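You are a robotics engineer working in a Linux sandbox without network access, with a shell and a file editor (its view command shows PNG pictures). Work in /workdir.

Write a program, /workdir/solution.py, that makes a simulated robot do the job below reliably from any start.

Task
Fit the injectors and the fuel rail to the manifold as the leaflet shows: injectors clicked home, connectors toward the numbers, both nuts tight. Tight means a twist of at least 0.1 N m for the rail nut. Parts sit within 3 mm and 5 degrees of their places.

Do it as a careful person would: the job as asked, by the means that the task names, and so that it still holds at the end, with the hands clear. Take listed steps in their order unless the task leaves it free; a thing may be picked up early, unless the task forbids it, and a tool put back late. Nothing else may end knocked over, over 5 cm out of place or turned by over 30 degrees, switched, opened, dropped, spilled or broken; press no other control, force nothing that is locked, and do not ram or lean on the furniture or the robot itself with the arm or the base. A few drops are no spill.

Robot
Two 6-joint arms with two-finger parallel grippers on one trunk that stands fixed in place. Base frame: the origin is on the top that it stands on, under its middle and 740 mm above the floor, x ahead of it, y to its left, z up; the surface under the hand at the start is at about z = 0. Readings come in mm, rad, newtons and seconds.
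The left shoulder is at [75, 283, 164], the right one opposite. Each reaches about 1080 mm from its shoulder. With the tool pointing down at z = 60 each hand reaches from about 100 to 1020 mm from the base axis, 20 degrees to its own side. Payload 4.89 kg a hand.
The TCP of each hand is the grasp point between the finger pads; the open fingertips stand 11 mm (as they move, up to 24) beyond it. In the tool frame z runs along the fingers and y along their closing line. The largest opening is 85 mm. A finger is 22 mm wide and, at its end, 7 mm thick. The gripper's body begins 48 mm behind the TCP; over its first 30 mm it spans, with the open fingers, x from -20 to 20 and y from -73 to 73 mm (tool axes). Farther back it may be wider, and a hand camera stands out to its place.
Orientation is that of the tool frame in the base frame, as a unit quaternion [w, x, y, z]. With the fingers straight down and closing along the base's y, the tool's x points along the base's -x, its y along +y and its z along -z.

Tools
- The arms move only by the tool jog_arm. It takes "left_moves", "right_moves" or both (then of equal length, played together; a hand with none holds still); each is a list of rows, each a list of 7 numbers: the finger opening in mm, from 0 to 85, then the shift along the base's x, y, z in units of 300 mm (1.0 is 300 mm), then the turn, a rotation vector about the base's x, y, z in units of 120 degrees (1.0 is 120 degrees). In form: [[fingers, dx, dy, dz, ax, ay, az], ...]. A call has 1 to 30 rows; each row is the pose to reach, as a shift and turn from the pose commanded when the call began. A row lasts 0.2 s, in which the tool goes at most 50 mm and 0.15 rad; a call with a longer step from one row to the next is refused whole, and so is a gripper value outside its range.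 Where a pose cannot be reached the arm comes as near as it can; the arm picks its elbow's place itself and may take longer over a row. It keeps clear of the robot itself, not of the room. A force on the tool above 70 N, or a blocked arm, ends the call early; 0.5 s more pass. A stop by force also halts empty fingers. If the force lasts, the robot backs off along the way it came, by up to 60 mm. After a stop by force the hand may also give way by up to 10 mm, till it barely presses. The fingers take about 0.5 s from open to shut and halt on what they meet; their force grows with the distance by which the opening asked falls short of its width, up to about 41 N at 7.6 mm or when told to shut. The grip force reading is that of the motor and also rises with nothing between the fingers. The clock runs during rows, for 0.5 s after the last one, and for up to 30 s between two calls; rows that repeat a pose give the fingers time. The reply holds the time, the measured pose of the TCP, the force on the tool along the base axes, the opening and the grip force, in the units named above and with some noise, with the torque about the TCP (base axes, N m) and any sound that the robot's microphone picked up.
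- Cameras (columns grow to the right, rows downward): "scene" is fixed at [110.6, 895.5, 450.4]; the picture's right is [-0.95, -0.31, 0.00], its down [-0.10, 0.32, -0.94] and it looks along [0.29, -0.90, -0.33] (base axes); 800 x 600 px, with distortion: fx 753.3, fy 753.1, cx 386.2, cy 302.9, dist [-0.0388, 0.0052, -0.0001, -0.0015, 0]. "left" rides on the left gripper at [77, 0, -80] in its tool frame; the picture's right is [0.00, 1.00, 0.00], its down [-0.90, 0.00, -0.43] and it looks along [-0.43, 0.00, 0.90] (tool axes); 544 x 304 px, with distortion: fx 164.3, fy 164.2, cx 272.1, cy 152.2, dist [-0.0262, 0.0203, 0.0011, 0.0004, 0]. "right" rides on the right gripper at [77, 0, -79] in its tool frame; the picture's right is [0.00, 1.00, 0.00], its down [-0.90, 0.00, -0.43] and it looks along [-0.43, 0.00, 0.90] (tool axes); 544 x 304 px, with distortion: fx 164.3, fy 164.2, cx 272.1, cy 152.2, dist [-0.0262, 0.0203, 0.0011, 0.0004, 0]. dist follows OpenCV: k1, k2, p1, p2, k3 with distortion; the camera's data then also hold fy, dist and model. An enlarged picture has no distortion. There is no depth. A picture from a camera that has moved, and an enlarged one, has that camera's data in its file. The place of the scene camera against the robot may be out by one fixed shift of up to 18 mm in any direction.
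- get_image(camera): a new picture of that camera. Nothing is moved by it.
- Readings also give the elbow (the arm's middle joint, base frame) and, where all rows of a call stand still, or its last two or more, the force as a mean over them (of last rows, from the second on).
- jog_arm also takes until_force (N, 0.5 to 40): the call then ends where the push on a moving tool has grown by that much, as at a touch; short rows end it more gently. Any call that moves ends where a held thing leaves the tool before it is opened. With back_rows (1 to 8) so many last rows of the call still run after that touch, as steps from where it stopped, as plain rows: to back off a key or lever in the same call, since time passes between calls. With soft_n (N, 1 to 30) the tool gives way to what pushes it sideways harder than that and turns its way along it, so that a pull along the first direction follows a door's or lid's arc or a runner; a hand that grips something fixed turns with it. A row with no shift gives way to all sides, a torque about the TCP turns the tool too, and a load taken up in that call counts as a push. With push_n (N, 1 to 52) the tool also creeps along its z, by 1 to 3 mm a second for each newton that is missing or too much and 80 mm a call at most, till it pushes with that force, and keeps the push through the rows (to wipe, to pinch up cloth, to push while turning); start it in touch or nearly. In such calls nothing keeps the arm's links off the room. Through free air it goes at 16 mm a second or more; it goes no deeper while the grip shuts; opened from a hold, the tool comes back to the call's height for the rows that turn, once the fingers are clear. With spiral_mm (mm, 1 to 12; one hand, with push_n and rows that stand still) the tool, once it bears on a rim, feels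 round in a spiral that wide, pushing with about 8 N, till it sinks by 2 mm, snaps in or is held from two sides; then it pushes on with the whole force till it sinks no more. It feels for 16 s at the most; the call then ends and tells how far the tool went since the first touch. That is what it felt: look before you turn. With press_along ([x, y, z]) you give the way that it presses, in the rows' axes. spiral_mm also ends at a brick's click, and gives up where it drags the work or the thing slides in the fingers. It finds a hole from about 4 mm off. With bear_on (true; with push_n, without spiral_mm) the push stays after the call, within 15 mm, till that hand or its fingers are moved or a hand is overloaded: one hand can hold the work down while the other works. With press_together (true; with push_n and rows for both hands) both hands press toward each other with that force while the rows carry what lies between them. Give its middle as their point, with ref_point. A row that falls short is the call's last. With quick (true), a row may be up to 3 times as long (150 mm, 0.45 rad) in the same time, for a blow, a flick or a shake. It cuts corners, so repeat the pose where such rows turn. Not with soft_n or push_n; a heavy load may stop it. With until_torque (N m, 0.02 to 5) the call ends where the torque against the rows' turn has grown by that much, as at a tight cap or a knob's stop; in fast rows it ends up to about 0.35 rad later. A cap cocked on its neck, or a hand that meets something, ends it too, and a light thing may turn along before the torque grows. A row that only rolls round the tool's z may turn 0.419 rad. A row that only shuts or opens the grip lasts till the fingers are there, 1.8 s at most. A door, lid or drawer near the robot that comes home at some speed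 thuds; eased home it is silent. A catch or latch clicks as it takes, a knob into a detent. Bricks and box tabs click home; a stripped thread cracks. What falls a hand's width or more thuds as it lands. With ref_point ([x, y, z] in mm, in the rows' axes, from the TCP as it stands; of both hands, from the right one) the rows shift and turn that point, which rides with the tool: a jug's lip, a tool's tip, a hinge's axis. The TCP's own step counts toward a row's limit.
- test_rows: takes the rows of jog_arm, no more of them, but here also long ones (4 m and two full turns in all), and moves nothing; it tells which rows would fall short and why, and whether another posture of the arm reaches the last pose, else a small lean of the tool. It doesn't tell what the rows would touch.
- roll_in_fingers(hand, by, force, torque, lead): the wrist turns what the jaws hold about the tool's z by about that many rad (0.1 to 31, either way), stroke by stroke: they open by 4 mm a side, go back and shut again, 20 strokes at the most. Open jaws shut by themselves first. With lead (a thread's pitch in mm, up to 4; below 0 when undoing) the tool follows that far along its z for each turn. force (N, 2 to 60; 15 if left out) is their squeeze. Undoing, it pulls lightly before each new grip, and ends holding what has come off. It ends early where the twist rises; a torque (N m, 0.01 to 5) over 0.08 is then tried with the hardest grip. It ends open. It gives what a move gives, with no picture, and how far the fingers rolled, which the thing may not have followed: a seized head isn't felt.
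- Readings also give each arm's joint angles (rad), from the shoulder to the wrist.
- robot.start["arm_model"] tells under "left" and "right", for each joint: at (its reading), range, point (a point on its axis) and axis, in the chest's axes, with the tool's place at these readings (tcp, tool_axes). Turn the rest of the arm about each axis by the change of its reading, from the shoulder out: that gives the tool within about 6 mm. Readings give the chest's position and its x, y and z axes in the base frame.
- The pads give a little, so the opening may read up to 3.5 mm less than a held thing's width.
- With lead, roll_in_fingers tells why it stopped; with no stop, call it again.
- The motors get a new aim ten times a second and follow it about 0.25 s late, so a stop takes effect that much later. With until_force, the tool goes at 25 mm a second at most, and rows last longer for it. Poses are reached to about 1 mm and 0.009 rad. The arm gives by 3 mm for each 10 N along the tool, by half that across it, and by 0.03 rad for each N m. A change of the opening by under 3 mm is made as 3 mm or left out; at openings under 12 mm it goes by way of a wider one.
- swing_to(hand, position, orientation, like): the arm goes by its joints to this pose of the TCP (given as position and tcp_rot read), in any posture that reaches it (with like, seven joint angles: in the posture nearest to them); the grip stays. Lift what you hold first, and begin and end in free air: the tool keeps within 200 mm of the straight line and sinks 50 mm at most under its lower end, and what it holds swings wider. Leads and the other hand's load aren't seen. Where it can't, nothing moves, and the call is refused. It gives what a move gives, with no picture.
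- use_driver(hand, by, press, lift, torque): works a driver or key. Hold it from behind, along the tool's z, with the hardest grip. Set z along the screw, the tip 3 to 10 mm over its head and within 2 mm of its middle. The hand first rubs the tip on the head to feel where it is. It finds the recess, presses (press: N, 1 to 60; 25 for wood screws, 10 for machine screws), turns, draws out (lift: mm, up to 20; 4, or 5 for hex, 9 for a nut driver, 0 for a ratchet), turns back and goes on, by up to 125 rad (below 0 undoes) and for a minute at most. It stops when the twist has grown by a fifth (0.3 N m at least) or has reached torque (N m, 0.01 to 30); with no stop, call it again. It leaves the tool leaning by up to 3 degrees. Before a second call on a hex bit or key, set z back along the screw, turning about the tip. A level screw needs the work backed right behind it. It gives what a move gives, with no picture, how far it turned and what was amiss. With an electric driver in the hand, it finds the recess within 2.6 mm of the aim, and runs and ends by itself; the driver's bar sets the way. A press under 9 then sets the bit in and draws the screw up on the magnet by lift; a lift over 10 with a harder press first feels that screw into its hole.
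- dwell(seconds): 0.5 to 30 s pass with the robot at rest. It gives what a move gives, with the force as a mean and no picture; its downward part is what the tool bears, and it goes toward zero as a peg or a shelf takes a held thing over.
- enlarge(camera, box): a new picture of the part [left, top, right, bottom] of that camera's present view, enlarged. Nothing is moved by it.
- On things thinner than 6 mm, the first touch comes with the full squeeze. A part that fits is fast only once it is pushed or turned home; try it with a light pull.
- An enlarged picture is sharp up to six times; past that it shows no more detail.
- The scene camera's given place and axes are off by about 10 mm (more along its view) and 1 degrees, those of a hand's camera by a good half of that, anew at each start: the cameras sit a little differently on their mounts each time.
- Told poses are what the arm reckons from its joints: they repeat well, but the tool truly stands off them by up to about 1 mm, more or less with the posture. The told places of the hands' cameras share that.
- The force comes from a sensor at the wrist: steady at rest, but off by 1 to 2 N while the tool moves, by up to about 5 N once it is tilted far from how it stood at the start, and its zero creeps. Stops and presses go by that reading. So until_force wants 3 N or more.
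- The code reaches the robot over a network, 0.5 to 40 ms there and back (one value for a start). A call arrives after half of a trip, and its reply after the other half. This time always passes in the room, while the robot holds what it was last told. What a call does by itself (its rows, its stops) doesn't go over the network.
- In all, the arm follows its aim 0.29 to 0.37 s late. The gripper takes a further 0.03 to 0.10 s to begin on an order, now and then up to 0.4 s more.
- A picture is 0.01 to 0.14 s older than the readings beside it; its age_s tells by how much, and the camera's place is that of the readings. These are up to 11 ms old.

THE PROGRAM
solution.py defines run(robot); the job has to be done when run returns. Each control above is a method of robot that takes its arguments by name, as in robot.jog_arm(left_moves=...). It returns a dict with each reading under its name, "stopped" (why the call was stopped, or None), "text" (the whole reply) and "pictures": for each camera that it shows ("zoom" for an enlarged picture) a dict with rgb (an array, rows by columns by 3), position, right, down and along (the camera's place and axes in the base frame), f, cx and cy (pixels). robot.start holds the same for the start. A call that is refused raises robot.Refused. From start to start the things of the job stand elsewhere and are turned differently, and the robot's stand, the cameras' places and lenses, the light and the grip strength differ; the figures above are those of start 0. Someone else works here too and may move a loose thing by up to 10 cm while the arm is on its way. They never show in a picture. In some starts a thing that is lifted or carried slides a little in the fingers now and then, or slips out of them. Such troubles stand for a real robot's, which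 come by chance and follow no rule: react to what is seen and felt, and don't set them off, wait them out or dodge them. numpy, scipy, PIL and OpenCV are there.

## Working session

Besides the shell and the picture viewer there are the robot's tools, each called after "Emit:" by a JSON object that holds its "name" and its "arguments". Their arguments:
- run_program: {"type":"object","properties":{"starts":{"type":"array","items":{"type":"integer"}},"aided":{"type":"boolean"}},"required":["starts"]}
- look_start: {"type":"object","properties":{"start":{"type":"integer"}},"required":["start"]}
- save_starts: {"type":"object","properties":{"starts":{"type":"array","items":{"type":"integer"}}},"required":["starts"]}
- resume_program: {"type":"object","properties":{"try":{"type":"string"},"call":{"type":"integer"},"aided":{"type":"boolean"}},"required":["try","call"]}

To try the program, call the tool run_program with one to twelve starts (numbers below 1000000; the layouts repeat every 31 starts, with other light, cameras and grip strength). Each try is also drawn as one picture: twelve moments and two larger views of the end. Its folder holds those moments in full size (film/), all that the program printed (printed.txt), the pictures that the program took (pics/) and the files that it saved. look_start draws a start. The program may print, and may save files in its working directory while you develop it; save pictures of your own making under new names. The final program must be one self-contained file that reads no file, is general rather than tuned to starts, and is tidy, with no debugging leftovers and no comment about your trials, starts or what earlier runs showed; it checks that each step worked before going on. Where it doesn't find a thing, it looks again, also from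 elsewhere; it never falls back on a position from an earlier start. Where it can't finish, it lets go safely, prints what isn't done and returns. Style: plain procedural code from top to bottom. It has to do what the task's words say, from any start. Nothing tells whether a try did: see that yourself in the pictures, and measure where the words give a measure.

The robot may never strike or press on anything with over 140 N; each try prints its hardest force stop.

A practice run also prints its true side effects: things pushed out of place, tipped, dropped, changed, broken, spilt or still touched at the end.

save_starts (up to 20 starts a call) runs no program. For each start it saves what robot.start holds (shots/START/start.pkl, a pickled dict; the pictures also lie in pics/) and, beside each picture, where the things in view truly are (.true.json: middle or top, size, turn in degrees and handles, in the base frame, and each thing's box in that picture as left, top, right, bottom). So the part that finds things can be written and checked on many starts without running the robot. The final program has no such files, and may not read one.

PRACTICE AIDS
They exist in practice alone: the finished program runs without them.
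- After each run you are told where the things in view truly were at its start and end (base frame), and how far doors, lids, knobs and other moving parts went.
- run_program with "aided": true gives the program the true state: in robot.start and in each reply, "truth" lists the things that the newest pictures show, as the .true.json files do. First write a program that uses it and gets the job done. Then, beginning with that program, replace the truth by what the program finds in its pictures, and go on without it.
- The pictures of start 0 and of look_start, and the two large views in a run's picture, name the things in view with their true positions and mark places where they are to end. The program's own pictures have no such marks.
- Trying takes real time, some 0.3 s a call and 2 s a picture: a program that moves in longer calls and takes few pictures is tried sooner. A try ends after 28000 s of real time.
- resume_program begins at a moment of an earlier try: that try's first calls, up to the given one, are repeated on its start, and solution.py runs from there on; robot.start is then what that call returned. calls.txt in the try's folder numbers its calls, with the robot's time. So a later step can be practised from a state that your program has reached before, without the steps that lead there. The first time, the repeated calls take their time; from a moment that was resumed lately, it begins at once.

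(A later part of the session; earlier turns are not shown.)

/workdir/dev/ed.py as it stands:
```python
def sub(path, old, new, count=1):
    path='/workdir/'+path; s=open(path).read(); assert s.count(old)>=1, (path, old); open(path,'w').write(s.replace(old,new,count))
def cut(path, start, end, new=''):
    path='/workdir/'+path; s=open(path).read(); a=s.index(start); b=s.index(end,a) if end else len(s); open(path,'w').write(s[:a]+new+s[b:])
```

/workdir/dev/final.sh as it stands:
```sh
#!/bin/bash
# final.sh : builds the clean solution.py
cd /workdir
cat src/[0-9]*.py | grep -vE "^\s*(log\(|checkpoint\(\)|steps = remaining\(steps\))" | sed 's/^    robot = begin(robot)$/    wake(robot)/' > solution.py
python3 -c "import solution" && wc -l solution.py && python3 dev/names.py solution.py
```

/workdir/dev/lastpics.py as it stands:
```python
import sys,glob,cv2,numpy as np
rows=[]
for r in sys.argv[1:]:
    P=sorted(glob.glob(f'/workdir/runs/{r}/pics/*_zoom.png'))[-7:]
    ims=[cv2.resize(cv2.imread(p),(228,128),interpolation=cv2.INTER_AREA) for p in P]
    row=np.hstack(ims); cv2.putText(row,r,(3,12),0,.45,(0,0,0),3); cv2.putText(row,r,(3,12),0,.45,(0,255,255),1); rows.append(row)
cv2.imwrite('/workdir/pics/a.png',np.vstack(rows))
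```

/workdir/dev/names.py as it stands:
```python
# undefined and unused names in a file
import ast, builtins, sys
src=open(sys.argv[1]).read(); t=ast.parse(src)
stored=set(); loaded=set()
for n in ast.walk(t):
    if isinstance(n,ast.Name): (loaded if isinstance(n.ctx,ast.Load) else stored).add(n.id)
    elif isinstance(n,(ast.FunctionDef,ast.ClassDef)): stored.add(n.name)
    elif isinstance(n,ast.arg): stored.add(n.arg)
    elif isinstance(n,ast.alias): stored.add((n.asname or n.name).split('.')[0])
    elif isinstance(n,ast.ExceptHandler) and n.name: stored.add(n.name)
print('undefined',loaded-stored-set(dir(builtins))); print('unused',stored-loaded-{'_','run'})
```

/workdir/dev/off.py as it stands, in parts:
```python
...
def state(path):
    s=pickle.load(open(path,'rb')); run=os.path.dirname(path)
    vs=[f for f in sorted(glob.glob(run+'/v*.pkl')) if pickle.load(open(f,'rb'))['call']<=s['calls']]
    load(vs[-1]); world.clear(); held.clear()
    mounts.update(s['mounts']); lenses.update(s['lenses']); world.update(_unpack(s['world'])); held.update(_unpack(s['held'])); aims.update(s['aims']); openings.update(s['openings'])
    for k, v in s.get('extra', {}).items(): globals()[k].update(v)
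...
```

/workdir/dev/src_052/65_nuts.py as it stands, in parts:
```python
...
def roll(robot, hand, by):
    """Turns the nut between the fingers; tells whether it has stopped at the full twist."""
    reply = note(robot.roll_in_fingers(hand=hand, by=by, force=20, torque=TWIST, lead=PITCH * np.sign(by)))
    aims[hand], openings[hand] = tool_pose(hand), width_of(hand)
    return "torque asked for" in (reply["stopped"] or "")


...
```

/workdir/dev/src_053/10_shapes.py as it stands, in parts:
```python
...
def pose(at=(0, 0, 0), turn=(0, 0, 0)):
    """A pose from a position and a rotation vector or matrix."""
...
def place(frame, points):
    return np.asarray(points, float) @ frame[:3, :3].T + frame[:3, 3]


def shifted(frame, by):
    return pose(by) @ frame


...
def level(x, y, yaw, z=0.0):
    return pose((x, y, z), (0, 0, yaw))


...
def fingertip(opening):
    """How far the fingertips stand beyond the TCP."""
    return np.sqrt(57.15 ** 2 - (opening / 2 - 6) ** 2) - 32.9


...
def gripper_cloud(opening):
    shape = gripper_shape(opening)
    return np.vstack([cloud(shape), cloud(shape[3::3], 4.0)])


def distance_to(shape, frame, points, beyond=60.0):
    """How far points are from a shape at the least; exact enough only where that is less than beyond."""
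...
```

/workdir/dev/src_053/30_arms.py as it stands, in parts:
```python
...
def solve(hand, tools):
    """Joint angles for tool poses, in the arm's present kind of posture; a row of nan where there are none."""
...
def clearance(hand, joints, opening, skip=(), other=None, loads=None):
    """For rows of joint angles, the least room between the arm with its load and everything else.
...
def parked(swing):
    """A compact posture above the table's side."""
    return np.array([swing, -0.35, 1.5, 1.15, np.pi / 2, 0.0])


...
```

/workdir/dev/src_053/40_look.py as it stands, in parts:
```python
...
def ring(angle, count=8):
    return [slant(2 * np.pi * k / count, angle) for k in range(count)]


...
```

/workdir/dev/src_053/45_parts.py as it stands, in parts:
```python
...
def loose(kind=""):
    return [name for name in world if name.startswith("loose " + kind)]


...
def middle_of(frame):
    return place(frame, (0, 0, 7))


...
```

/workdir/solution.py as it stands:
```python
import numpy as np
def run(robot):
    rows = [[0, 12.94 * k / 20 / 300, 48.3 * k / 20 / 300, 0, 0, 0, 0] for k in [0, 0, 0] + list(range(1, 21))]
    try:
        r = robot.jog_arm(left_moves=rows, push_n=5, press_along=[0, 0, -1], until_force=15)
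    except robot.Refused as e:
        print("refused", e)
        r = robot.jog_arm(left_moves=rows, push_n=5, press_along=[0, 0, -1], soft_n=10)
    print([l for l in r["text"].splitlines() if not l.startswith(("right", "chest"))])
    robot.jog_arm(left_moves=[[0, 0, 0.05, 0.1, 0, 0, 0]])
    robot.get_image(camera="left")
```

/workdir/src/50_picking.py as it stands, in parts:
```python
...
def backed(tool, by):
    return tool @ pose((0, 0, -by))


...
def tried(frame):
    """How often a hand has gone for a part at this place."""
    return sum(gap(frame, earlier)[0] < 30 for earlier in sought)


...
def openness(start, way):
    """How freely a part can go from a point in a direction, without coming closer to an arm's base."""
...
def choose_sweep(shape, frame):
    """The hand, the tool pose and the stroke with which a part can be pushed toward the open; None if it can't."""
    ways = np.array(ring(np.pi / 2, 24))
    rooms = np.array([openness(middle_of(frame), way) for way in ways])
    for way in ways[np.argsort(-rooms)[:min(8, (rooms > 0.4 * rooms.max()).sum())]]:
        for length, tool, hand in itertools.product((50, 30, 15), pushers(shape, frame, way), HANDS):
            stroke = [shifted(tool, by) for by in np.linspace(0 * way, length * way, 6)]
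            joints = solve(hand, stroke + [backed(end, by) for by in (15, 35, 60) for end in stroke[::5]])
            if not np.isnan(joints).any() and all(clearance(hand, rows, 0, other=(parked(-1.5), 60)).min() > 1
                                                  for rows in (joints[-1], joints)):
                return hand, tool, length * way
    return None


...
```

```bash
cd /workdir && cat > dev/t45.py <<'EOF'
exec(open('/workdir/dev/off.py').read())
import time
state('/workdir/runs/060_start310024/state0167.pkl')
for n in loose('injector'): del world[n]
frame=pose((168.97,453.89,10.42),np.radians((55.04,-89.07,-93.4))); print(frame)
ways = np.array(ring(np.pi / 2, 24))
rooms = np.array([openness(middle_of(frame), way) for way in ways]); print(rooms.round())
for way in ways[np.argsort(-rooms)[:7]]:
    hindmost = min(place(frame, [(0, 0, -22.5), (0, 0, 21)]), key=way.dot)
    spots = [hindmost + 6 * UP, place(frame, (20, 0, 6)) - 12 * way]
    swerves, tilts = (0, -0.35, 0.35, -0.7, 0.7), (0.2, 0, 0.4, -0.2, 0.6, -0.4, 0.8, 1.0)
    out=[]
    for swerve, k, tilt, aside, quarter in itertools.product(swerves, range(2), tilts, (0, -5, 5, -10, 10), range(4)):
        edge = pose(spots[k], UP * (np.arctan2(way[1], way[0]) + swerve)) @ pose(turn=(0, tilt, 0))
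        tool = edge @ level(-7 if quarter % 2 else -11, aside, quarter * np.pi / 2) @ pose(UP * fingertip(0), DOWNWARD)
        if all(distance_to(*thing, place(tool, gripper_cloud(0)), 2).min() > 1 for thing in world.values()):
            for hand in HANDS:
                stroke = [shifted(tool, by) for by in np.linspace(0 * way, 50 * way, 6)]
                joints = solve(hand, stroke + [backed(end, by) for by in (15, 35, 60) for end in stroke[::5]])
                if not np.isnan(joints).any() and all(clearance(hand, rows, 0, other=(parked(-1.5), 60)).min() > 1 for rows in (joints[0], joints)):
                    out.append((swerve,k,tilt,aside,quarter,hand[0],round(float(distance_to(INJECTOR,frame,place(tool,gripper_cloud(0))).min()),1)))
    print(way.round(2),len(out),out[:4],[o for o in out if o[1]==1][:3],flush=True)
EOF
timeout 550 python3 dev/t45.py
```

```text
[[ -0.5   -0.02  -0.87 168.97]
 [ -0.87  -0.06   0.5  453.89]
 [ -0.06   1.     0.01  10.42]
 [  0.     0.     0.     1.  ]]
[317.  57.  55. 312. 350. 365. 358. 334.  14.  14.  14.  14.  14.  14.  14.  14.  14.  14.  14.  14.  53.  65.  94. 181.]
[ 0.26  0.97 -0.  ] 25 [(-0.35, 0, 0.8, 5, 1, 'l', -3.5), (-0.35, 0, 0.8, 5, 3, 'l', -3.5), (-0.35, 0, 0.8, 10, 1, 'l', -3.5), (-0.35, 0, 0.8, 10, 3, 'l', -3.5)] []
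[ 0.  1. -0.] 8 [(-0.7, 0, 0.8, 5, 1, 'l', -3.4), (-0.7, 0, 0.8, 5, 3, 'l', -3.4), (-0.7, 0, 0.8, 10, 1, 'l', -3.4), (-0.7, 0, 0.8, 10, 3, 'l', -3.4)] []
[ 0.5   0.87 -0.  ] 17 [(0, 0, 1.0, -10, 1, 'l', -3.8), (0, 0, 1.0, -10, 3, 'l', -3.8), (-0.35, 0, 1.0, -5, 1, 'l', -4.7), (-0.35, 0, 1.0, -5, 3, 'l', -4.7)] []
[-0.26  0.97 -0.  ] 5 [(-0.7, 0, 1.0, 0, 0, 'l', -3.5), (-0.7, 0, 1.0, -5, 0, 'l', -0.5), (-0.7, 0, 1.0, -10, 0, 'l', -0.3), (-0.7, 0, 1.0, 10, 1, 'l', -3.5)] []
[ 1.  0. -0.] 9 [(0, 0, 1.0, 10, 0, 'l', 0.8), (-0.35, 0, 0.8, 10, 0, 'l', 0.9), (-0.35, 0, 0.8, 10, 1, 'l', -3.6), (-0.35, 0, 0.8, 10, 3, 'l', -3.6)] []
[ 0.71  0.71 -0.  ] 22 [(0, 0, 1.0, -5, 1, 'l', -3.7), (0, 0, 1.0, -5, 3, 'l', -3.7), (0, 0, 1.0, -10, 0, 'l', -3.3), (0, 0, 1.0, -10, 1, 'l', -4.6)] []
[ 0.97 -0.26 -0.  ] 10 [(0, 0, 0.8, 10, 0, 'l', 0.9), (0, 0, 0.8, 10, 1, 'l', -3.1), (0, 0, 0.8, 10, 3, 'l', -3.1), (0, 0, 1.0, 5, 0, 'l', 0.1)] []
```

```bash
cd /workdir && python3 - <<'EOF'
exec(open('dev/ed.py').read())
P='src/50_picking.py'
sub(P,'''        spots = [hindmost + 6 * UP, place(frame, (20, 0, 6)) - 12 * way]
''','''        spots = [hindmost + 6 * UP if abs(frame[:3, 2] @ way) > 0.6 else place(frame, (0, 0, -8)) - 16 * way]
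        if frame[:3, 0] @ way < 0.6:
            spots.append(place(frame, (20, 0, 6)) - 12 * way)
''')
sub(P,'''    for way in ways[np.argsort(-rooms)[:min(8, (rooms > 0.4 * rooms.max()).sum())]]:
''','''    best = np.argsort(-rooms)[:min(8, (rooms > 0.4 * rooms.max()).sum())]
    for way in ways[np.roll(best, -max(tried(frame) - 1, 0))]:
''')
EOF
grep -h "sweep " runs/0[45]*/log.txt | cut -c1-120 | head -40; dev/rr.sh "060_start310024:226:the fourth injector:the fourth injector" "060_start117:252:the fourth injector:the fourth injector"
```

```text
[c286 t660 r19] sweep left 50 [-1.  0. -0.] [379.51  37.88  25.64] 0.8 5 1.5707963267948966
[c303 t727 r65] sweep left 50 [-1.  0. -0.] [379.7   37.7   25.22] 0.8 5 1.5707963267948966
[c336 t816 r125] sweep left 50 [-1.  0. -0.] [379.68  38.24  25.63] 0.8 5 1.5707963267948966
[c353 t880 r170] sweep left 50 [-1.  0. -0.] [379.69  37.84  24.81] 0.8 5 1.5707963267948966
[c370 t947 r216] sweep left 50 [-1.  0. -0.] [379.45  37.72  26.01] 0.8 5 1.5707963267948966
[c387 t1014 r265] sweep left 50 [-1.  0. -0.] [379.67  38.02  25.31] 0.8 5 1.5707963267948966
[c286 t660 r19] sweep left 50 [-1.  0. -0.] [379.9   37.83  23.83] 0.6 5 1.5707963267948966
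[c58 t130 r206] sweep left 50 [ 0.71  0.71 -0.  ] [394.59  -5.27  21.4 ] 0.2 0 1.5707963267948966
[c366 t915 r910] sweep left 50 [-1.  0. -0.] [286.3  119.88  14.04] 0.8 -5 4.71238898038469
[c435 t1113 r1127] sweep left 50 [-1.  0. -0.] [286.36 119.86  13.94] 0.8 -5 4.71238898038469
[c467 t1207 r1273] sweep left 50 [-1.  0. -0.] [286.12 120.23  14.08] 0.8 -5 4.71238898038469
[c442 t1080 r627] sweep left 50 [-1.  0. -0.] [265.12  34.38  40.79 113.71  79.54  33.63]
[c408 t1023 r638] sweep left 50 [-1.  0. -0.] [ 274.03  124.83   35.63 -100.29  100.29  -42.4 ]
[c413 t1038 r116] sweep left 50 [-1.  0. -0.] [ 274.05  124.76   35.38 -100.29  100.29  -42.4 ]
[c58 t129 r252] sweep left 50 [ 0.87  0.5  -0.  ] [393.73  -7.27  46.25 147.11 -84.93  -8.52]
[c56 t125 r248] sweep left 50 [ 0.87  0.5  -0.  ] [393.54  -7.    45.76 147.11 -84.93  -8.52]
[c170 t338 r310] sweep left 50 [ 1.  0. -0.] [ 191.17  477.43   41.92   -0.   -145.62   -0.  ]
[c170 t348 r328] sweep left 50 [ 1.  0. -0.] [ 190.76  477.27   41.65   -0.   -145.62   -0.  ]
[c168 t354 r337] sweep left 50 [ 1.  0. -0.] [ 191.33  477.35   41.96   -0.   -145.62   -0.  ]
2164 solution.py
```

Emit:
{"name": "resume_program", "arguments": {"try": "060_start117", "call": 252}}

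```text
start 117: the program ran to its end; ended at 1998 s after 351 calls; force stops 0; side effects: none; picture: runs/064_start117/film.png
truly, at the start (base frame, mm): fuel rail middle [449.0, -326.0, 17.0], turned -109.0 degrees; orange injector middle [176.0, 135.0, 10.0], turned 161.0 degrees; orange injector middle [379.0, 145.0, 9.0], turned -5.0 degrees; orange injector middle [196.0, 456.0, 9.0], turned -137.0 degrees; orange injector middle [80.0, 165.0, 9.0], turned 70.0 degrees; rail nut middle [405.0, -137.0, 7.0], turned -27.0 degrees; rail nut middle [17.0, -102.0, 7.0], turned 45.0 degrees; fuel rail leaflet middle [520.0, 150.0, 133.0], turned -95.0 degrees
truly, at the end (base frame, mm): fuel rail middle [449.0, -326.0, 17.0], turned -109.0 degrees; orange injector middle [228.0, 194.0, 72.0], turned -91.0 degrees; orange injector middle [228.0, 118.0, 72.0], turned -90.0 degrees; orange injector middle [152.0, 446.0, 9.0], turned -116.0 degrees; orange injector middle [228.0, 42.0, 72.0], turned -90.0 degrees; rail nut middle [405.0, -137.0, 7.0], turned -27.0 degrees; rail nut middle [17.0, -102.0, 7.0], turned 45.0 degrees; fuel rail leaflet middle [520.0, 150.0, 133.0], turned -95.0 degrees
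the fourth injector: the loose injector 14 isn't where it was
the fourth injector: there is no room to grip the loose injector 352
the fourth injector: there is no room to grip the loose injector 356
the fourth injector: the loose injector 356 isn't where it was
the fourth injector: the loose injector 357 isn't where it was
the fourth injector: the loose injector 355 isn't where it was
the fourth injector: the loose injector 358 isn't gripped
the fourth injector: there is no room to grip the loose injector 358
the fourth injector: the loose injector 358 isn't where it was
the fourth injector: the loose injector 359 isn't where it was
the fourth injector: there is no room to grip the loose injector 361
the fourth injector: the loose injector 361 isn't where it was
the fourth injector: the part has moved
the fourth injector: the loose injector 360 isn't where it was
the fourth injector: the loose injector 363 isn't where it was
the fourth injector: there is no room to grip the loose injector 362
the fourth injector: the loose injector 362 isn't where it was
the fourth injector: there is no room to grip the loose injector 364
the fourth injector: there is no room to grip the loose injector 366
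the fourth injector: the loose injector 366 isn't where it was
Not done: the fourth injector
```

```bash
cd /workdir; cat runs/064_start117/log.txt | grep -E "sweep|confirm|TROUBLE|grip |until_force': [48]|reach" | sed -E "s/stopped in row ([0-9]+)[^|]*/row\1 /; s/  */ /g; s/out of reach, approached as far as the arm can//; s/ M \[.*//; s/the fourth injector//" | cut -c1-150 | head -70
```

```text
[c258 t675 r189] TROUBLE  the loose injector 14 isn't where it was
[c285 t757 r274] confirm [172.22 456.91 10.97 51.52 -94.18 -98.69] 0.79 0.85 [ 0.01 -0.01 -0.01 0.07 0.03 -0.57] 
[c285 t757 r288] sweep left [12.94 48.3 -0. ] [175.69 455.78 29.71 118.17 -37.32 -20.39]
[c290 t784 r306] jog_arm left {'until_force': 4} | row18 | [] [182.0, 465.3, 37.2] F [1.5, 2.5, 0.1]
[c291 t788 r310] jog_arm left {'until_force': 8} | | [] [195.0, 513.2, 36.7] F [1.6, 1.9, 0.2]
[c292 t795 r312] TROUBLE  there is no room to grip the loose injector 352
[c322 t894 r404] confirm [171.65 456.33 10.98 51.67 -93.4 -98.26] 0.81 0.88 [ 0.03 -0.09 -0. 0.07 0.03 0.74] 
[c322 t894 r420] sweep left [ 0. 50. -0.] [ 179.61 452.91 33.05 52.8 -113.51 28.85]
[c326 t917 r435] jog_arm left {'until_force': 4} | row18 | [] [187.6, 462.8, 41.3] F [1.8, 2.3, -0.7]
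[c327 t921 r439] jog_arm left {'until_force': 8} | | [] [188.1, 513.0, 40.9] F [1.4, 2.1, -0.5]
[c328 t928 r440] TROUBLE  there is no room to grip the loose injector 356
[c336 t950 r456] TROUBLE  the loose injector 356 isn't where it was
[c343 t976 r477] TROUBLE  the loose injector 357 isn't where it was
[c349 t988 r488] TROUBLE  the loose injector 355 isn't where it was
[c376 t1068 r562] confirm [170.45 455.71 10.75 52.35 -92.48 -96.3 ] 0.79 0.75 [ 0.01 -0.02 0. 0. -0.01 -0.05] 
[c378 t1085 r583] confirm [170.36 455.7 10.8 54.27 -92.11 -97.9 ] 0.84 0.79 [ 0.06 0.05 0.07 -0.02 -0.17 -2.16] 
[c378 t1085 r583] grip left -0.7 28.7 [-19.73 4.85 0. 78.14 53.18 53.18] 85
[c380 t1086 r585] jog_arm left {'until_force': 8} | | [] [181.5, 471.7, 17.8] F [2.0, 2.9, 0.4]
[c381 t1091 r587] TROUBLE  the loose injector 358 isn't gripped
[c387 t1114 r615] confirm [154.68 453.28 11.65 26.77 -92.23 -66.04] 0.76 0.75 [ 0.05 0.08 -0. 0.18 -0.06 -2.02] 
[c387 t1114 r646] sweep left [-12.94 48.3 -0. ] [181.78 458.12 36.08 120.38 -26.81 -14.64]
[c391 t1153 r671] jog_arm left {'until_force': 4} | row22 | [] [181.5, 457.0, 36.2] F [1.3, 3.5, 1.1]
[c392 t1158 r675] jog_arm left {'until_force': 8} | | [] [168.8, 505.9, 35.7] F [2.0, 2.7, 0.7]
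[c393 t1165 r676] TROUBLE  there is no room to grip the loose injector 358
[c401 t1199 r708] TROUBLE  the loose injector 358 isn't where it was
[c402 t1199 r712] jog_arm left {} | | ['left hand : row 20 (row 20: the arm would meet the other arm; short by 34.0 mm and 0.122 rad)'] [367.2, 597.7,
[c409 t1228 r727] TROUBLE  the loose injector 359 isn't where it was
[c438 t1323 r816] confirm [155.01 452.36 10.77 57.58 -86.73 -90.94] 0.76 0.79 [-0.1 0.11 -0.09 0.43 -0.04 0.93] 
[c438 t1323 r832] sweep left [-12.94 48.3 -0. ] [182.12 457.2 35.37 120.38 -26.81 -14.64]
[c443 t1351 r848] jog_arm left {'until_force': 4} | row22 | [] [182.7, 457.1, 35.9] F [2.1, 2.7, 1.1]
[c444 t1356 r851] jog_arm left {'until_force': 8} | | [] [170.0, 505.9, 35.8] F [1.6, 3.0, 0.7]
[c445 t1364 r852] TROUBLE  there is no room to grip the loose injector 361
[c453 t1397 r882] TROUBLE  the loose injector 361 isn't where it was
[c463 t1434 r913] confirm [ 698.92 -150.51 26.1 4.18 3.57 -7.85] 0.11 0.04 [-4.03 0.54 2.05 -0.96 -5.83 -1.83] 
[c463 t1434 r913] TROUBLE  the part has moved
[c465 t1441 r917] TROUBLE  the loose injector 360 isn't where it was
[c489 t1500 r963] TROUBLE  the loose injector 363 isn't where it was
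[c500 t1546 r1011] confirm [155.14 453. 10.76 58.79 -86.03 -91.67] 0.64 0.6 [-0.09 0.12 -0.04 0.13 0.05 -0.12] 
[c500 t1546 r1154] sweep left [-12.94 48.3 -0. ] [182.3 457.95 35.31 120.38 -26.81 -14.64]
[c504 t1583 r1173] jog_arm left {'until_force': 4} | row22 | [] [183.1, 458.9, 35.7] F [2.0, 2.9, 1.0]
[c505 t1588 r1176] jog_arm left {'until_force': 8} | | [] [169.8, 507.3, 36.2] F [1.7, 2.9, 0.4]
[c506 t1595 r1177] TROUBLE  there is no room to grip the loose injector 362
[c514 t1628 r1205] TROUBLE  the loose injector 362 isn't where it was
[c539 t1691 r1286] jog_arm left {} | | ['left hand : row 4 (row 4: the arm would meet the other arm; short by 44.0 mm and 0.122 rad)'] [330.3, 626.3, 
[c549 t1744 r1308] confirm [154.84 453.13 10.73 58.89 -86.45 -91.5 ] 0.76 0.83 [ 0.09 -0.13 -0.02 0.08 0.04 0.69] 
[c549 t1744 r1426] sweep left [-12.94 48.3 -0. ] [181.98 458.03 35.41 120.38 -26.81 -14.64]
[c553 t1781 r1445] jog_arm left {'until_force': 4} | row21 | [] [182.0, 457.8, 35.7] F [2.5, 3.4, 0.7]
[c554 t1786 r1448] jog_arm left {'until_force': 8} | | [] [169.0, 506.6, 35.5] F [2.2, 2.6, 0.5]
[c555 t1794 r1449] TROUBLE  there is no room to grip the loose injector 364
[c585 t1891 r1528] confirm [154.78 452.8 10.83 58.23 -86.48 -90.38] 0.76 0.78 [-0.02 0.04 -0.03 -0. -0.01 0.11] 
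[c585 t1891 r1628] sweep left [-12.94 48.3 -0. ] [182. 457.87 35.54 120.38 -26.81 -14.64]
[c590 t1932 r1647] jog_arm left {'until_force': 4} | row22 | [] [182.1, 458.1, 36.0] F [2.6, 3.2, 1.5]
[c591 t1938 r1650] jog_arm left {'until_force': 8} | | [] [169.8, 506.5, 36.0] F [2.2, 2.7, 0.6]
[c592 t1945 r1650] TROUBLE  there is no room to grip the loose injector 366
[c600 t1979 r1678] TROUBLE  the loose injector 366 isn't where it was
```

```bash
cd /workdir && grep -l "sweep left 50 \[ 0.87" runs/0[45]*/log.txt; dev/final.sh && python3 dev/lint.py; md5sum solution.py; cp solution.py dev/solution_065.py; diff dev/solution_053.py solution.py; python3 -c "print([(s, s%31) for s in (272,303,334,365,396,427)])"
```

```text
runs/052_start108/log.txt
runs/052_start139/log.txt
2059 solution.py
undefined set()
unused set()
prepare unused {'tries'} shadows 
make_room unused {'tries'} shadows 
finish unused {'tries'} shadows 
no docstring: []
long 0 120
[] [21]
[]
e82c28793d1fa2fa5522838d6326f95b  solution.py
1427,1428c1427,1428
< def inspect(robot, name):
<     """Measures a loose part from two sides; gives the views. A part that isn't there any more is forgotten."""
---
> def two_views(robot, hand, name):
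>     """Pictures of a loose part from two sides; none if its place is seen to be empty."""
1430,1432d1429
<     choice = choose_grip(name)
<     hand, swing = choice[1:3] if choice else ("right" if frame[1, 3] > 0 else "left", -1.5)
<     park(robot, OTHER[hand], swing)
1436,1437c1433,1434
<     views = [look(robot, hand, enclosure(shape, frame), distance, directions, 25, [name])]
<     found = seen_near(shape, frame, views[0])
---
>     view = look(robot, hand, enclosure(shape, frame), distance, directions, 25, [name])
>     found = seen_near(shape, frame, view)
1439,1441c1436,1438
<         del world[name]
<         leads.append(frame)
<         raise Trouble(f"the {name} isn't where it was")
---
>         if visible(view, enclosure(shape, frame)).mean() < 0.5:
>             raise Trouble(f"the {name} is hidden")
>         return []
1443c1440
<     first = unit(found[:3, 3] - camera_of(views[0])[:3, 3])
---
>     first = unit(found[:3, 3] - camera_of(view)[:3, 3])
1445c1442,1459
<     views.append(look(robot, hand, enclosure(shape, found), distance, directions, 22, [name], prefer=0))
---
>     return [view, look(robot, hand, enclosure(shape, found), distance, directions, 22, [name], prefer=0)]
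> 
> 
> def inspect(robot, name):
>     """Measures a loose part, best with the hand that is to grip it; gives the views. One that is gone is forgotten."""
>     choice, views = choose_grip(name), []
>     far = "right" if world[name][1][1, 3] > 0 else "left"
>     stands = [(far, -1.5), (OTHER[far], -0.7), (far, 0.1), (far, -2.2)]
>     for hand, swing in [choice[1:3]] + stands if choice else stands:
>         with contextlib.suppress(Trouble):
>             park(robot, OTHER[hand], swing)
>             views = two_views(robot, hand, name)
>             break
>     shape, found = world[name]
>     if not views:
>         del world[name]
>         leads.append(found)
>         raise Trouble(f"the {name} isn't where it was")
1465,1467c1479,1484
<     """How freely a part can go from a point in a direction."""
<     room = np.min([distance_to(*thing, np.linspace(start, start + 100 * way, 21)) for thing in world.values()], 0)
<     return (room.clip(max=25) * (np.minimum.accumulate(room) > min(room[0], 4) - 1)).sum()
---
>     """How freely a part can go from a point in a direction, without coming closer to an arm's base."""
>     points = np.linspace(start, start + 100 * way, 21)
>     room = np.min([distance_to(*thing, points) for thing in world.values()], 0)
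>     away = np.min([np.linalg.norm((points * MIRROR[hand] - SHOULDER)[:, :2], axis=1) for hand in HANDS], 0) / 200
>     passable = (room > min(room[0], 4) - 1) & (away >= min(away[0], 1))
>     return (room.clip(max=25) * away.clip(max=1) * np.minimum.accumulate(passable)).sum()
1475c1492,1494
<         spots = [hindmost + 6 * UP, place(frame, (20, 0, 6)) - 12 * way]
---
>         spots = [hindmost + 6 * UP if abs(frame[:3, 2] @ way) > 0.6 else place(frame, (0, 0, -8)) - 16 * way]
>         if frame[:3, 0] @ way < 0.6:
>             spots.append(place(frame, (20, 0, 6)) - 12 * way)
1484a1504,1518
> def choose_sweep(shape, frame):
>     """The hand, the tool pose and the stroke with which a part can be pushed toward the open; None if it can't."""
>     ways = np.array(ring(np.pi / 2, 24))
>     rooms = np.array([openness(middle_of(frame), way) for way in ways])
>     best = np.argsort(-rooms)[:min(8, (rooms > 0.4 * rooms.max()).sum())]
>     for way in ways[np.roll(best, -max(tried(frame) - 1, 0))]:
>         for length, tool, hand in itertools.product((50, 30, 15), pushers(shape, frame, way), HANDS):
>             stroke = [shifted(tool, by) for by in np.linspace(0 * way, length * way, 6)]
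>             joints = solve(hand, stroke + [backed(end, by) for by in (15, 35, 60) for end in stroke[::5]])
>             if not np.isnan(joints).any() and all(clearance(hand, rows, 0, other=(parked(-1.5), 60)).min() > 1
>                                                   for rows in (joints[-1], joints)):
>                 return hand, tool, length * way
>     return None
> 
> 
1489,1500c1523,1542
<     way = max(ring(np.pi / 2, 24), key=lambda way: openness(middle_of(frame), way))
<     for length, tool, hand in itertools.product((50, 30, 15), pushers(shape, frame, way), HANDS):
<         stroke = [shifted(tool, by) for by in np.linspace(0 * way, length * way, 6)]
<         joints = solve(hand, stroke + [backed(end, by) for by in (15, 35, 60) for end in stroke[::5]])
<         if not np.isnan(joints).any() and all(clearance(hand, rows, 0, other=(parked(-1.5), 60)).min() > 1
<                                               for rows in (joints[-1], joints)):
<             park(robot, OTHER[hand], -1.5)
<             set_fingers(robot, hand, 0)
<             travel(robot, hand, backed(tool, 60))
<             jog(robot, hand, line(aims[hand], backed(tool, -3), 3), until_force=4)
<             jog(robot, hand, line(aims[hand], shifted(aims[hand], length * way), 2), until_force=8)
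<             return straight(robot, hand, backed(tool_pose(hand), 60))
---
>     sweep = choose_sweep(shape, frame)
>     if sweep:
>         hand, tool, stroke = sweep
>         park(robot, OTHER[hand], -1.5)
>         set_fingers(robot, hand, 0)
>         travel(robot, hand, backed(tool, 60))
>         jog(robot, hand, line(aims[hand], backed(tool, -3), 3), until_force=4)
>         if not jog(robot, hand, line(aims[hand], shifted(aims[hand], stroke), 2), until_force=8)["stopped"]:
>             world[name] = (shape, shifted(frame, stroke))
>         straight(robot, hand, backed(tool_pose(hand), 60))
> 
> 
> def way_out(hand):
>     """The direction, between straight back and straight up, in which a hand has the most room to lift its load."""
>     def room(way):
>         joints = solve(hand, [shifted(aims[hand], way * by) for by in (10, 20, 35, 50)])
>         return -np.inf if np.isnan(joints).any() else clearance(hand, joints, width_of(hand)).clip(max=2).sum()
> 
>     ways = [unit(share * UP - (1 - share) * aims[hand][:3, 2]) for share in (0, 0.5, 1)]
>     return ways[np.argmax([room(way) - rank for rank, way in enumerate(ways)])]
1529c1571
<     straight(robot, hand, backed(tool, 50), step=10)
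---
>     straight(robot, hand, shifted(tool, way_out(hand) * 50), step=10)
1574,1575c1616,1619
<     joints = np.stack([solve(hand, shifted(tools, UP * 40)), solve(hand, backed(tools, 50)), solve(hand, tools)], 1)
<     costs = np.linalg.norm(joints - joints_of(hand), axis=2).mean(1) + abs(goals[:, 1, 3]) / 500
---
>     stages = shifted(tools, UP * 100), shifted(tools, UP * 40), backed(tools, 50), tools
>     joints = np.stack([solve(hand, stage) for stage in stages], 1)
>     costs = np.linalg.norm(joints - joints_of(hand), axis=2).mean(1)
>     costs += abs(goals[:, 1, 3]) / 500 + (goals[:, 0, 3] - 470).clip(min=0) / 80
1579,1582c1623,1627
<                 and height_of(forward(hand, joints[k, 2])[1])[0] > 15
<                 and (clearance(hand, joints[k, :2], width_of(hand) + 16) > (17, 8)).all()):
<             travel(robot, hand, shifted(tools[k], UP * 40))
<             feel_to(robot, hand, shifted(goals[k], DOWN * 6), 5)
---
>                 and height_of(forward(hand, joints[k, 3])[1])[0] > 15
>                 and (clearance(hand, joints[k, :3], width_of(hand) + 16) > (17, 17, 8)).all()):
>             travel(robot, hand, stages[0][k])
>             if not feel_to(robot, hand, shifted(goals[k], UP * 25), 5)["stopped"]:
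>                 feel_to(robot, hand, shifted(goals[k], DOWN * 6), 5)
1586a1632,1637
> def doubt(name):
>     """Ranks a loose part. What is seen at the table's far edge may be something on the floor beyond it."""
>     frame = world[name][1]
>     return tried(frame) + 3 * (frame[0, 3] > 630), gap(frame, world["manifold"][1])[0]
> 
> 
1599c1650
<         survey(robot, slant(2.4 * tries, 0.4) if tries > 1 else DOWN, SWINGS[tries % 2])
---
>         survey(robot, slant(2.4 * tries, 0.4) if tries > 1 else DOWN, SWINGS[(tries + tries // 4) % 2])
1602c1653
<     name = min(loose(kind), key=lambda name: (tried(world[name][1]), gap(world[name][1], world["manifold"][1])[0]))
---
>     name = min(loose(kind), key=doubt)
[(272, 24), (303, 24), (334, 24), (365, 24), (396, 24), (427, 24)]
```

Emit:
{"name": "run_program", "arguments": {"starts": [272,303,334,365,170,201,620,621,622,623,624,625]}}

```text
start 272: the program ran to its end; ended at 1039 s after 351 calls; force stops 0; side effects: none; picture: runs/065_start272/film.png
truly, at the start (base frame, mm): fuel rail middle [449.0, -326.0, 17.0], turned -109.0 degrees; orange injector middle [379.0, 145.0, 9.0], turned -5.0 degrees; orange injector middle [196.0, 456.0, 9.0], turned -137.0 degrees; rail nut middle [405.0, -137.0, 7.0], turned -27.0 degrees; rail nut middle [17.0, -102.0, 7.0], turned 45.0 degrees; fuel rail leaflet middle [520.0, 150.0, 133.0], turned -95.0 degrees
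truly, at the end (base frame, mm): fuel rail middle [254.0, 69.0, 113.0], turned -90.0 degrees; orange injector middle [228.0, 194.0, 72.0], turned -90.0 degrees; orange injector middle [228.0, 118.0, 72.0], turned -91.0 degrees; orange injector middle [228.0, 42.0, 72.0], turned -90.0 degrees; rail nut middle [271.0, 156.0, 137.0], turned 69.0 degrees; fuel rail leaflet middle [520.0, 150.0, 133.0], turned -95.0 degrees
the fourth injector: there is no room to grip the loose injector 5
Done.

start 303: the program ran to its end; ended at 1161 s after 409 calls; force stops 0; side effects: none; picture: runs/065_start303/film.png
truly, at the start (base frame, mm): fuel rail middle [449.0, -326.0, 17.0], turned -109.0 degrees; orange injector middle [176.0, 135.0, 10.0], turned 161.0 degrees; orange injector middle [379.0, 145.0, 9.0], turned -5.0 degrees; orange injector middle [196.0, 456.0, 9.0], turned -137.0 degrees; orange injector middle [80.0, 165.0, 9.0], turned 70.0 degrees; rail nut middle [405.0, -137.0, 7.0], turned -27.0 degrees; rail nut middle [17.0, -102.0, 7.0], turned 45.0 degrees; fuel rail leaflet middle [520.0, 150.0, 133.0], turned -95.0 degrees
truly, at the end (base frame, mm): fuel rail middle [254.0, 69.0, 113.0], turned -90.0 degrees; orange injector middle [228.0, 194.0, 72.0], turned -90.0 degrees; orange injector middle [228.0, 42.0, 72.0], turned -90.0 degrees; orange injector middle [228.0, 118.0, 72.0], turned -90.0 degrees; orange injector middle [228.0, -34.0, 72.0], turned -90.0 degrees; rail nut middle [271.0, 156.0, 137.0], turned 9.0 degrees; rail nut middle [271.0, 4.0, 137.0], turned 72.0 degrees; fuel rail leaflet middle [520.0, 150.0, 133.0], turned -95.0 degrees
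the second injector: the part has slipped out of the right hand
the second injector: the part has slipped out of the right hand
the second injector: no clear way for the right arm
the second injector: there is no room to grip the loose injector 14
the third injector: the injector has turned in the hand
Done.

start 334: the program ran to its end; ended at 1048 s after 355 calls; force stops 0; side effects: none; picture: runs/065_start334/film.png
truly, at the start (base frame, mm): fuel rail middle [449.0, -326.0, 17.0], turned -109.0 degrees; orange injector middle [176.0, 135.0, 10.0], turned 161.0 degrees; orange injector middle [379.0, 145.0, 9.0], turned -5.0 degrees; orange injector middle [196.0, 456.0, 9.0], turned -137.0 degrees; orange injector middle [80.0, 165.0, 9.0], turned 70.0 degrees; rail nut middle [405.0, -137.0, 7.0], turned -27.0 degrees; rail nut middle [17.0, -102.0, 7.0], turned 45.0 degrees; fuel rail leaflet middle [520.0, 150.0, 133.0], turned -95.0 degrees
truly, at the end (base frame, mm): fuel rail middle [254.0, 69.0, 113.0], turned -90.0 degrees; orange injector middle [228.0, 194.0, 72.0], turned -90.0 degrees; orange injector middle [228.0, -34.0, 72.0], turned -90.0 degrees; orange injector middle [228.0, 42.0, 72.0], turned -90.0 degrees; orange injector middle [228.0, 118.0, 72.0], turned -90.0 degrees; rail nut middle [271.0, 156.0, 137.0], turned 68.0 degrees; rail nut middle [271.0, 4.0, 137.0], turned 68.0 degrees; fuel rail leaflet middle [520.0, 150.0, 133.0], turned -95.0 degrees
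the second injector: the part has moved
the third injector: there is no room to grip the loose injector 5
Done.

start 365: the program ran to its end; ended at 1020 s after 355 calls; force stops 0; side effects: none; picture: runs/065_start365/film.png
truly, at the start (base frame, mm): fuel rail middle [449.0, -326.0, 17.0], turned -109.0 degrees; orange injector middle [176.0, 135.0, 10.0], turned 161.0 degrees; orange injector middle [379.0, 145.0, 9.0], turned -5.0 degrees; orange injector middle [196.0, 456.0, 9.0], turned -137.0 degrees; orange injector middle [80.0, 165.0, 9.0], turned 70.0 degrees; rail nut middle [405.0, -137.0, 7.0], turned -27.0 degrees; rail nut middle [17.0, -102.0, 7.0], turned 45.0 degrees; fuel rail leaflet middle [520.0, 150.0, 133.0], turned -95.0 degrees
truly, at the end (base frame, mm): fuel rail middle [254.0, 69.0, 113.0], turned -90.0 degrees; orange injector middle [228.0, 194.0, 72.0], turned -90.0 degrees; orange injector middle [228.0, -34.0, 72.0], turned -90.0 degrees; orange injector middle [228.0, 42.0, 72.0], turned -90.0 degrees; orange injector middle [228.0, 118.0, 72.0], turned -90.0 degrees; rail nut middle [271.0, 156.0, 137.0], turned 69.0 degrees; rail nut middle [271.0, 4.0, 137.0], turned 73.0 degrees; fuel rail leaflet middle [520.0, 150.0, 133.0], turned -95.0 degrees
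the second injector: the part has moved
the third injector: there is no room to grip the loose injector 4
Done.

start 170: the program ran to its end; ended at 1070 s after 364 calls; force stops 0; side effects: none; picture: runs/065_start170/film.png
truly, at the start (base frame, mm): fuel rail middle [256.0, -216.0, 17.0], turned -179.0 degrees; orange injector middle [426.0, 251.0, 9.0], turned 102.0 degrees; orange injector middle [392.0, 16.0, 15.0], turned 9.0 degrees; orange injector middle [440.0, 107.0, 9.0], turned -10.0 degrees; orange injector middle [450.0, -4.0, 9.0], turned -42.0 degrees; rail nut middle [128.0, -83.0, 7.0], turned -2.0 degrees; rail nut middle [169.0, -26.0, 7.0], turned -64.0 degrees; fuel rail leaflet middle [590.0, 112.0, 133.0], turned -90.0 degrees
truly, at the end (base frame, mm): fuel rail middle [304.0, 19.0, 113.0], turned -90.0 degrees; orange injector middle [278.0, -84.0, 72.0], turned -90.0 degrees; orange injector middle [278.0, -8.0, 72.0], turned -90.0 degrees; orange injector middle [278.0, 68.0, 72.0], turned -90.0 degrees; orange injector middle [278.0, 144.0, 72.0], turned -90.0 degrees; rail nut middle [321.0, -46.0, 137.0], turned 12.0 degrees; rail nut middle [321.0, 106.0, 137.0], turned -111.0 degrees
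the first injector: there is no room to grip the loose injector 1
the first injector: the loose injector 1 isn't where it was
the fourth injector: the injector can't be passed on as it is held
Done.

start 201: the program ran to its end; ended at 1106 s after 368 calls; force stops 0; side effects: none; picture: runs/065_start201/film.png
truly, at the start (base frame, mm): fuel rail middle [256.0, -216.0, 17.0], turned -179.0 degrees; orange injector middle [426.0, 251.0, 9.0], turned 102.0 degrees; orange injector middle [392.0, 16.0, 15.0], turned 9.0 degrees; orange injector middle [440.0, 107.0, 9.0], turned -10.0 degrees; orange injector middle [450.0, -4.0, 9.0], turned -42.0 degrees; rail nut middle [128.0, -83.0, 7.0], turned -2.0 degrees; rail nut middle [169.0, -26.0, 7.0], turned -64.0 degrees; fuel rail leaflet middle [590.0, 112.0, 133.0], turned -90.0 degrees
truly, at the end (base frame, mm): fuel rail middle [304.0, 19.0, 113.0], turned -90.0 degrees; orange injector middle [278.0, -84.0, 72.0], turned -89.0 degrees; orange injector middle [278.0, -8.0, 72.0], turned -90.0 degrees; orange injector middle [278.0, 68.0, 72.0], turned -90.0 degrees; orange injector middle [278.0, 144.0, 72.0], turned -90.0 degrees; rail nut middle [321.0, -46.0, 137.0], turned 9.0 degrees; rail nut middle [321.0, 106.0, 137.0], turned 8.0 degrees
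the first injector: there is no room to grip the loose injector 2
the first injector: the loose injector 2 isn't where it was
the fourth injector: the part has slipped out of the right hand
Done.

start 620: the program ran to its end; ended at 1015 s after 348 calls; force stops 0; side effects: none; picture: runs/065_start620/film.png
truly, at the start (base frame, mm): fuel rail middle [186.0, -211.0, 17.0], turned 163.0 degrees; orange injector middle [451.0, 99.0, 13.0], turned 21.0 degrees; orange injector middle [437.0, 299.0, 9.0], turned -36.0 degrees; orange injector middle [298.0, 72.0, 15.0], turned -169.0 degrees; rail nut middle [553.0, -346.0, 7.0], turned 148.0 degrees; rail nut middle [461.0, -59.0, 7.0], turned -126.0 degrees; fuel rail leaflet middle [612.0, 178.0, 133.0], turned -92.0 degrees
truly, at the end (base frame, mm): fuel rail middle [354.0, 19.0, 113.0], turned -90.0 degrees; orange injector middle [328.0, -84.0, 72.0], turned -89.0 degrees; orange injector middle [328.0, -8.0, 72.0], turned -90.0 degrees; orange injector middle [328.0, 68.0, 72.0], turned -90.0 degrees; rail nut middle [371.0, 106.0, 137.0], turned -50.0 degrees
the first injector: the injector can't be passed on as it is held
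Done.

start 621: the program ran to its end; ended at 1184 s after 403 calls; force stops 0; side effects: none; picture: runs/065_start621/film.png
truly, at the start (base frame, mm): fuel rail middle [404.0, -295.0, 17.0], turned 62.0 degrees; orange injector middle [224.0, 73.0, 9.0], turned -49.0 degrees; orange injector middle [318.0, -42.0, 17.0], turned -104.0 degrees; orange injector middle [317.0, 419.0, 9.0], turned 67.0 degrees; orange injector middle [179.0, 214.0, 9.0], turned 53.0 degrees; rail nut middle [200.0, -79.0, 7.0], turned -75.0 degrees; rail nut middle [248.0, -98.0, 7.0], turned -66.0 degrees; fuel rail leaflet middle [637.0, 123.0, 133.0], turned -98.0 degrees
truly, at the end (base frame, mm): fuel rail middle [354.0, 19.0, 113.0], turned -90.0 degrees; orange injector middle [328.0, 144.0, 72.0], turned -91.0 degrees; orange injector middle [328.0, -8.0, 72.0], turned -90.0 degrees; orange injector middle [328.0, 68.0, 72.0], turned -91.0 degrees; orange injector middle [328.0, -84.0, 72.0], turned -90.0 degrees; rail nut middle [371.0, -46.0, 137.0], turned 11.0 degrees; rail nut middle [371.0, 106.0, 137.0], turned 9.0 degrees; fuel rail leaflet middle [637.0, 123.0, 133.0], turned -98.0 degrees
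the first injector: the injector can't be passed on as it is held
the first injector: the part has slipped out of the right hand
the second injector: the part has moved
the second injector: the part has slipped out of the left hand
the third injector: the loose injector 1 isn't where it was
the fourth injector: the loose injector 3 isn't where it was
Done.

start 622: the program ran to its end; ended at 1245 s after 432 calls; force stops 0; side effects: none; picture: runs/065_start622/film.png
truly, at the start (base frame, mm): fuel rail middle [299.0, -195.0, 17.0], turned 31.0 degrees; orange injector middle [426.0, 516.0, 9.0], turned -60.0 degrees; orange injector middle [416.0, 396.0, 9.0], turned -56.0 degrees; orange injector middle [176.0, 196.0, 9.0], turned -109.0 degrees; orange injector middle [437.0, 132.0, 9.0], turned -170.0 degrees; rail nut middle [387.0, -51.0, 7.0], turned 148.0 degrees; rail nut middle [205.0, 67.0, 7.0], turned 38.0 degrees; fuel rail leaflet middle [603.0, 148.0, 133.0], turned -87.0 degrees
truly, at the end (base frame, mm): fuel rail middle [304.0, 119.0, 113.0], turned -90.0 degrees; orange injector middle [278.0, 92.0, 72.0], turned -90.0 degrees; orange injector middle [278.0, 168.0, 72.0], turned -90.0 degrees; orange injector middle [278.0, 244.0, 72.0], turned -90.0 degrees; orange injector middle [278.0, 16.0, 72.0], turned -89.0 degrees; rail nut middle [321.0, 54.0, 137.0], turned 132.0 degrees; rail nut middle [321.0, 206.0, 137.0], turned 69.0 degrees; fuel rail leaflet middle [603.0, 148.0, 133.0], turned -87.0 degrees
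the third injector: the part has slipped out of the left hand
the third injector: the part has slipped out of the right hand
the third injector: the injector can't be passed on as it is held
the third injector: the injector has turned in the hand
the rail: the part has moved
the rail: the loose rail 0 isn't where it was
Done.

start 623: the program ran to its end; ended at 1032 s after 347 calls; force stops 0; side effects: none; picture: runs/065_start623/film.png
truly, at the start (base frame, mm): fuel rail middle [326.0, -313.0, 17.0], turned -145.0 degrees; orange injector middle [331.0, 30.0, 17.0], turned -100.0 degrees; orange injector middle [499.0, 168.0, 9.0], turned -88.0 degrees; orange injector middle [219.0, 157.0, 9.0], turned 96.0 degrees; orange injector middle [199.0, 351.0, 9.0], turned -70.0 degrees; rail nut middle [477.0, -70.0, 7.0], turned 18.0 degrees; rail nut middle [247.0, -113.0, 7.0], turned -114.0 degrees; fuel rail leaflet middle [655.0, 120.0, 133.0], turned -90.0 degrees
truly, at the end (base frame, mm): fuel rail middle [354.0, 19.0, 113.0], turned -90.0 degrees; orange injector middle [328.0, -84.0, 72.0], turned -90.0 degrees; orange injector middle [328.0, 68.0, 72.0], turned -90.0 degrees; orange injector middle [328.0, -8.0, 72.0], turned -90.0 degrees; orange injector middle [328.0, 144.0, 72.0], turned -90.0 degrees; rail nut middle [371.0, -46.0, 137.0], turned 72.0 degrees; rail nut middle [371.0, 106.0, 137.0], turned -50.0 degrees
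the first injector: the injector can't be passed on as it is held
Done.

start 624: the program ran to its end; ended at 1104 s after 367 calls; force stops 0; side effects: none; picture: runs/065_start624/film.png
truly, at the start (base frame, mm): fuel rail middle [437.0, -241.0, 17.0], turned -102.0 degrees; orange injector middle [455.0, 196.0, 10.0], turned 3.0 degrees; orange injector middle [276.0, 416.0, 9.0], turned -1.0 degrees; orange injector middle [230.0, 119.0, 9.0], turned -3.0 degrees; rail nut middle [307.0, -250.0, 7.0], turned -100.0 degrees; rail nut middle [218.0, 2.0, 7.0], turned 123.0 degrees; fuel rail leaflet middle [630.0, 27.0, 133.0], turned -93.0 degrees
truly, at the end (base frame, mm): fuel rail middle [354.0, 19.0, 113.0], turned -90.0 degrees; orange injector middle [328.0, 144.0, 72.0], turned -90.0 degrees; orange injector middle [328.0, -8.0, 72.0], turned -90.0 degrees; orange injector middle [328.0, 68.0, 72.0], turned -90.0 degrees; orange injector middle [328.0, -84.0, 72.0], turned -91.0 degrees; rail nut middle [371.0, -46.0, 137.0], turned 9.0 degrees; rail nut middle [371.0, 106.0, 137.0], turned -174.0 degrees; fuel rail leaflet middle [630.0, 27.0, 133.0], turned -93.0 degrees
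making room: the loose nut 7 isn't where it was
the third injector: the injector can't be passed on as it is held
Done.

start 625: the program ran to its end; ended at 1011 s after 354 calls; force stops 0; side effects: none; picture: runs/065_start625/film.png
truly, at the start (base frame, mm): fuel rail middle [247.0, -213.0, 17.0], turned 106.0 degrees; orange injector middle [300.0, 34.0, 14.0], turned 179.0 degrees; orange injector middle [225.0, 96.0, 9.0], turned 41.0 degrees; orange injector middle [203.0, 198.0, 9.0], turned -152.0 degrees; rail nut middle [528.0, -41.0, 7.0], turned 170.0 degrees; rail nut middle [241.0, -13.0, 7.0], turned 31.0 degrees; fuel rail leaflet middle [553.0, 208.0, 133.0], turned -91.0 degrees
truly, at the end (base frame, mm): fuel rail middle [354.0, 18.0, 113.0], turned -90.0 degrees; orange injector middle [328.0, -8.0, 72.0], turned -90.0 degrees; orange injector middle [328.0, -84.0, 72.0], turned -90.0 degrees; orange injector middle [328.0, 68.0, 72.0], turned -90.0 degrees; orange injector middle [328.0, 144.0, 72.0], turned -91.0 degrees; rail nut middle [371.0, -46.0, 137.0], turned -171.0 degrees; rail nut middle [371.0, 106.0, 137.0], turned 129.0 degrees; fuel rail leaflet middle [553.0, 208.0, 133.0], turned -91.0 degrees
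Done.
```

```bash
cd /workdir && python3 dev/lastpics.py 065_start272 065_start620; md5sum solution.py
```

```text
e82c28793d1fa2fa5522838d6326f95b  solution.py
```

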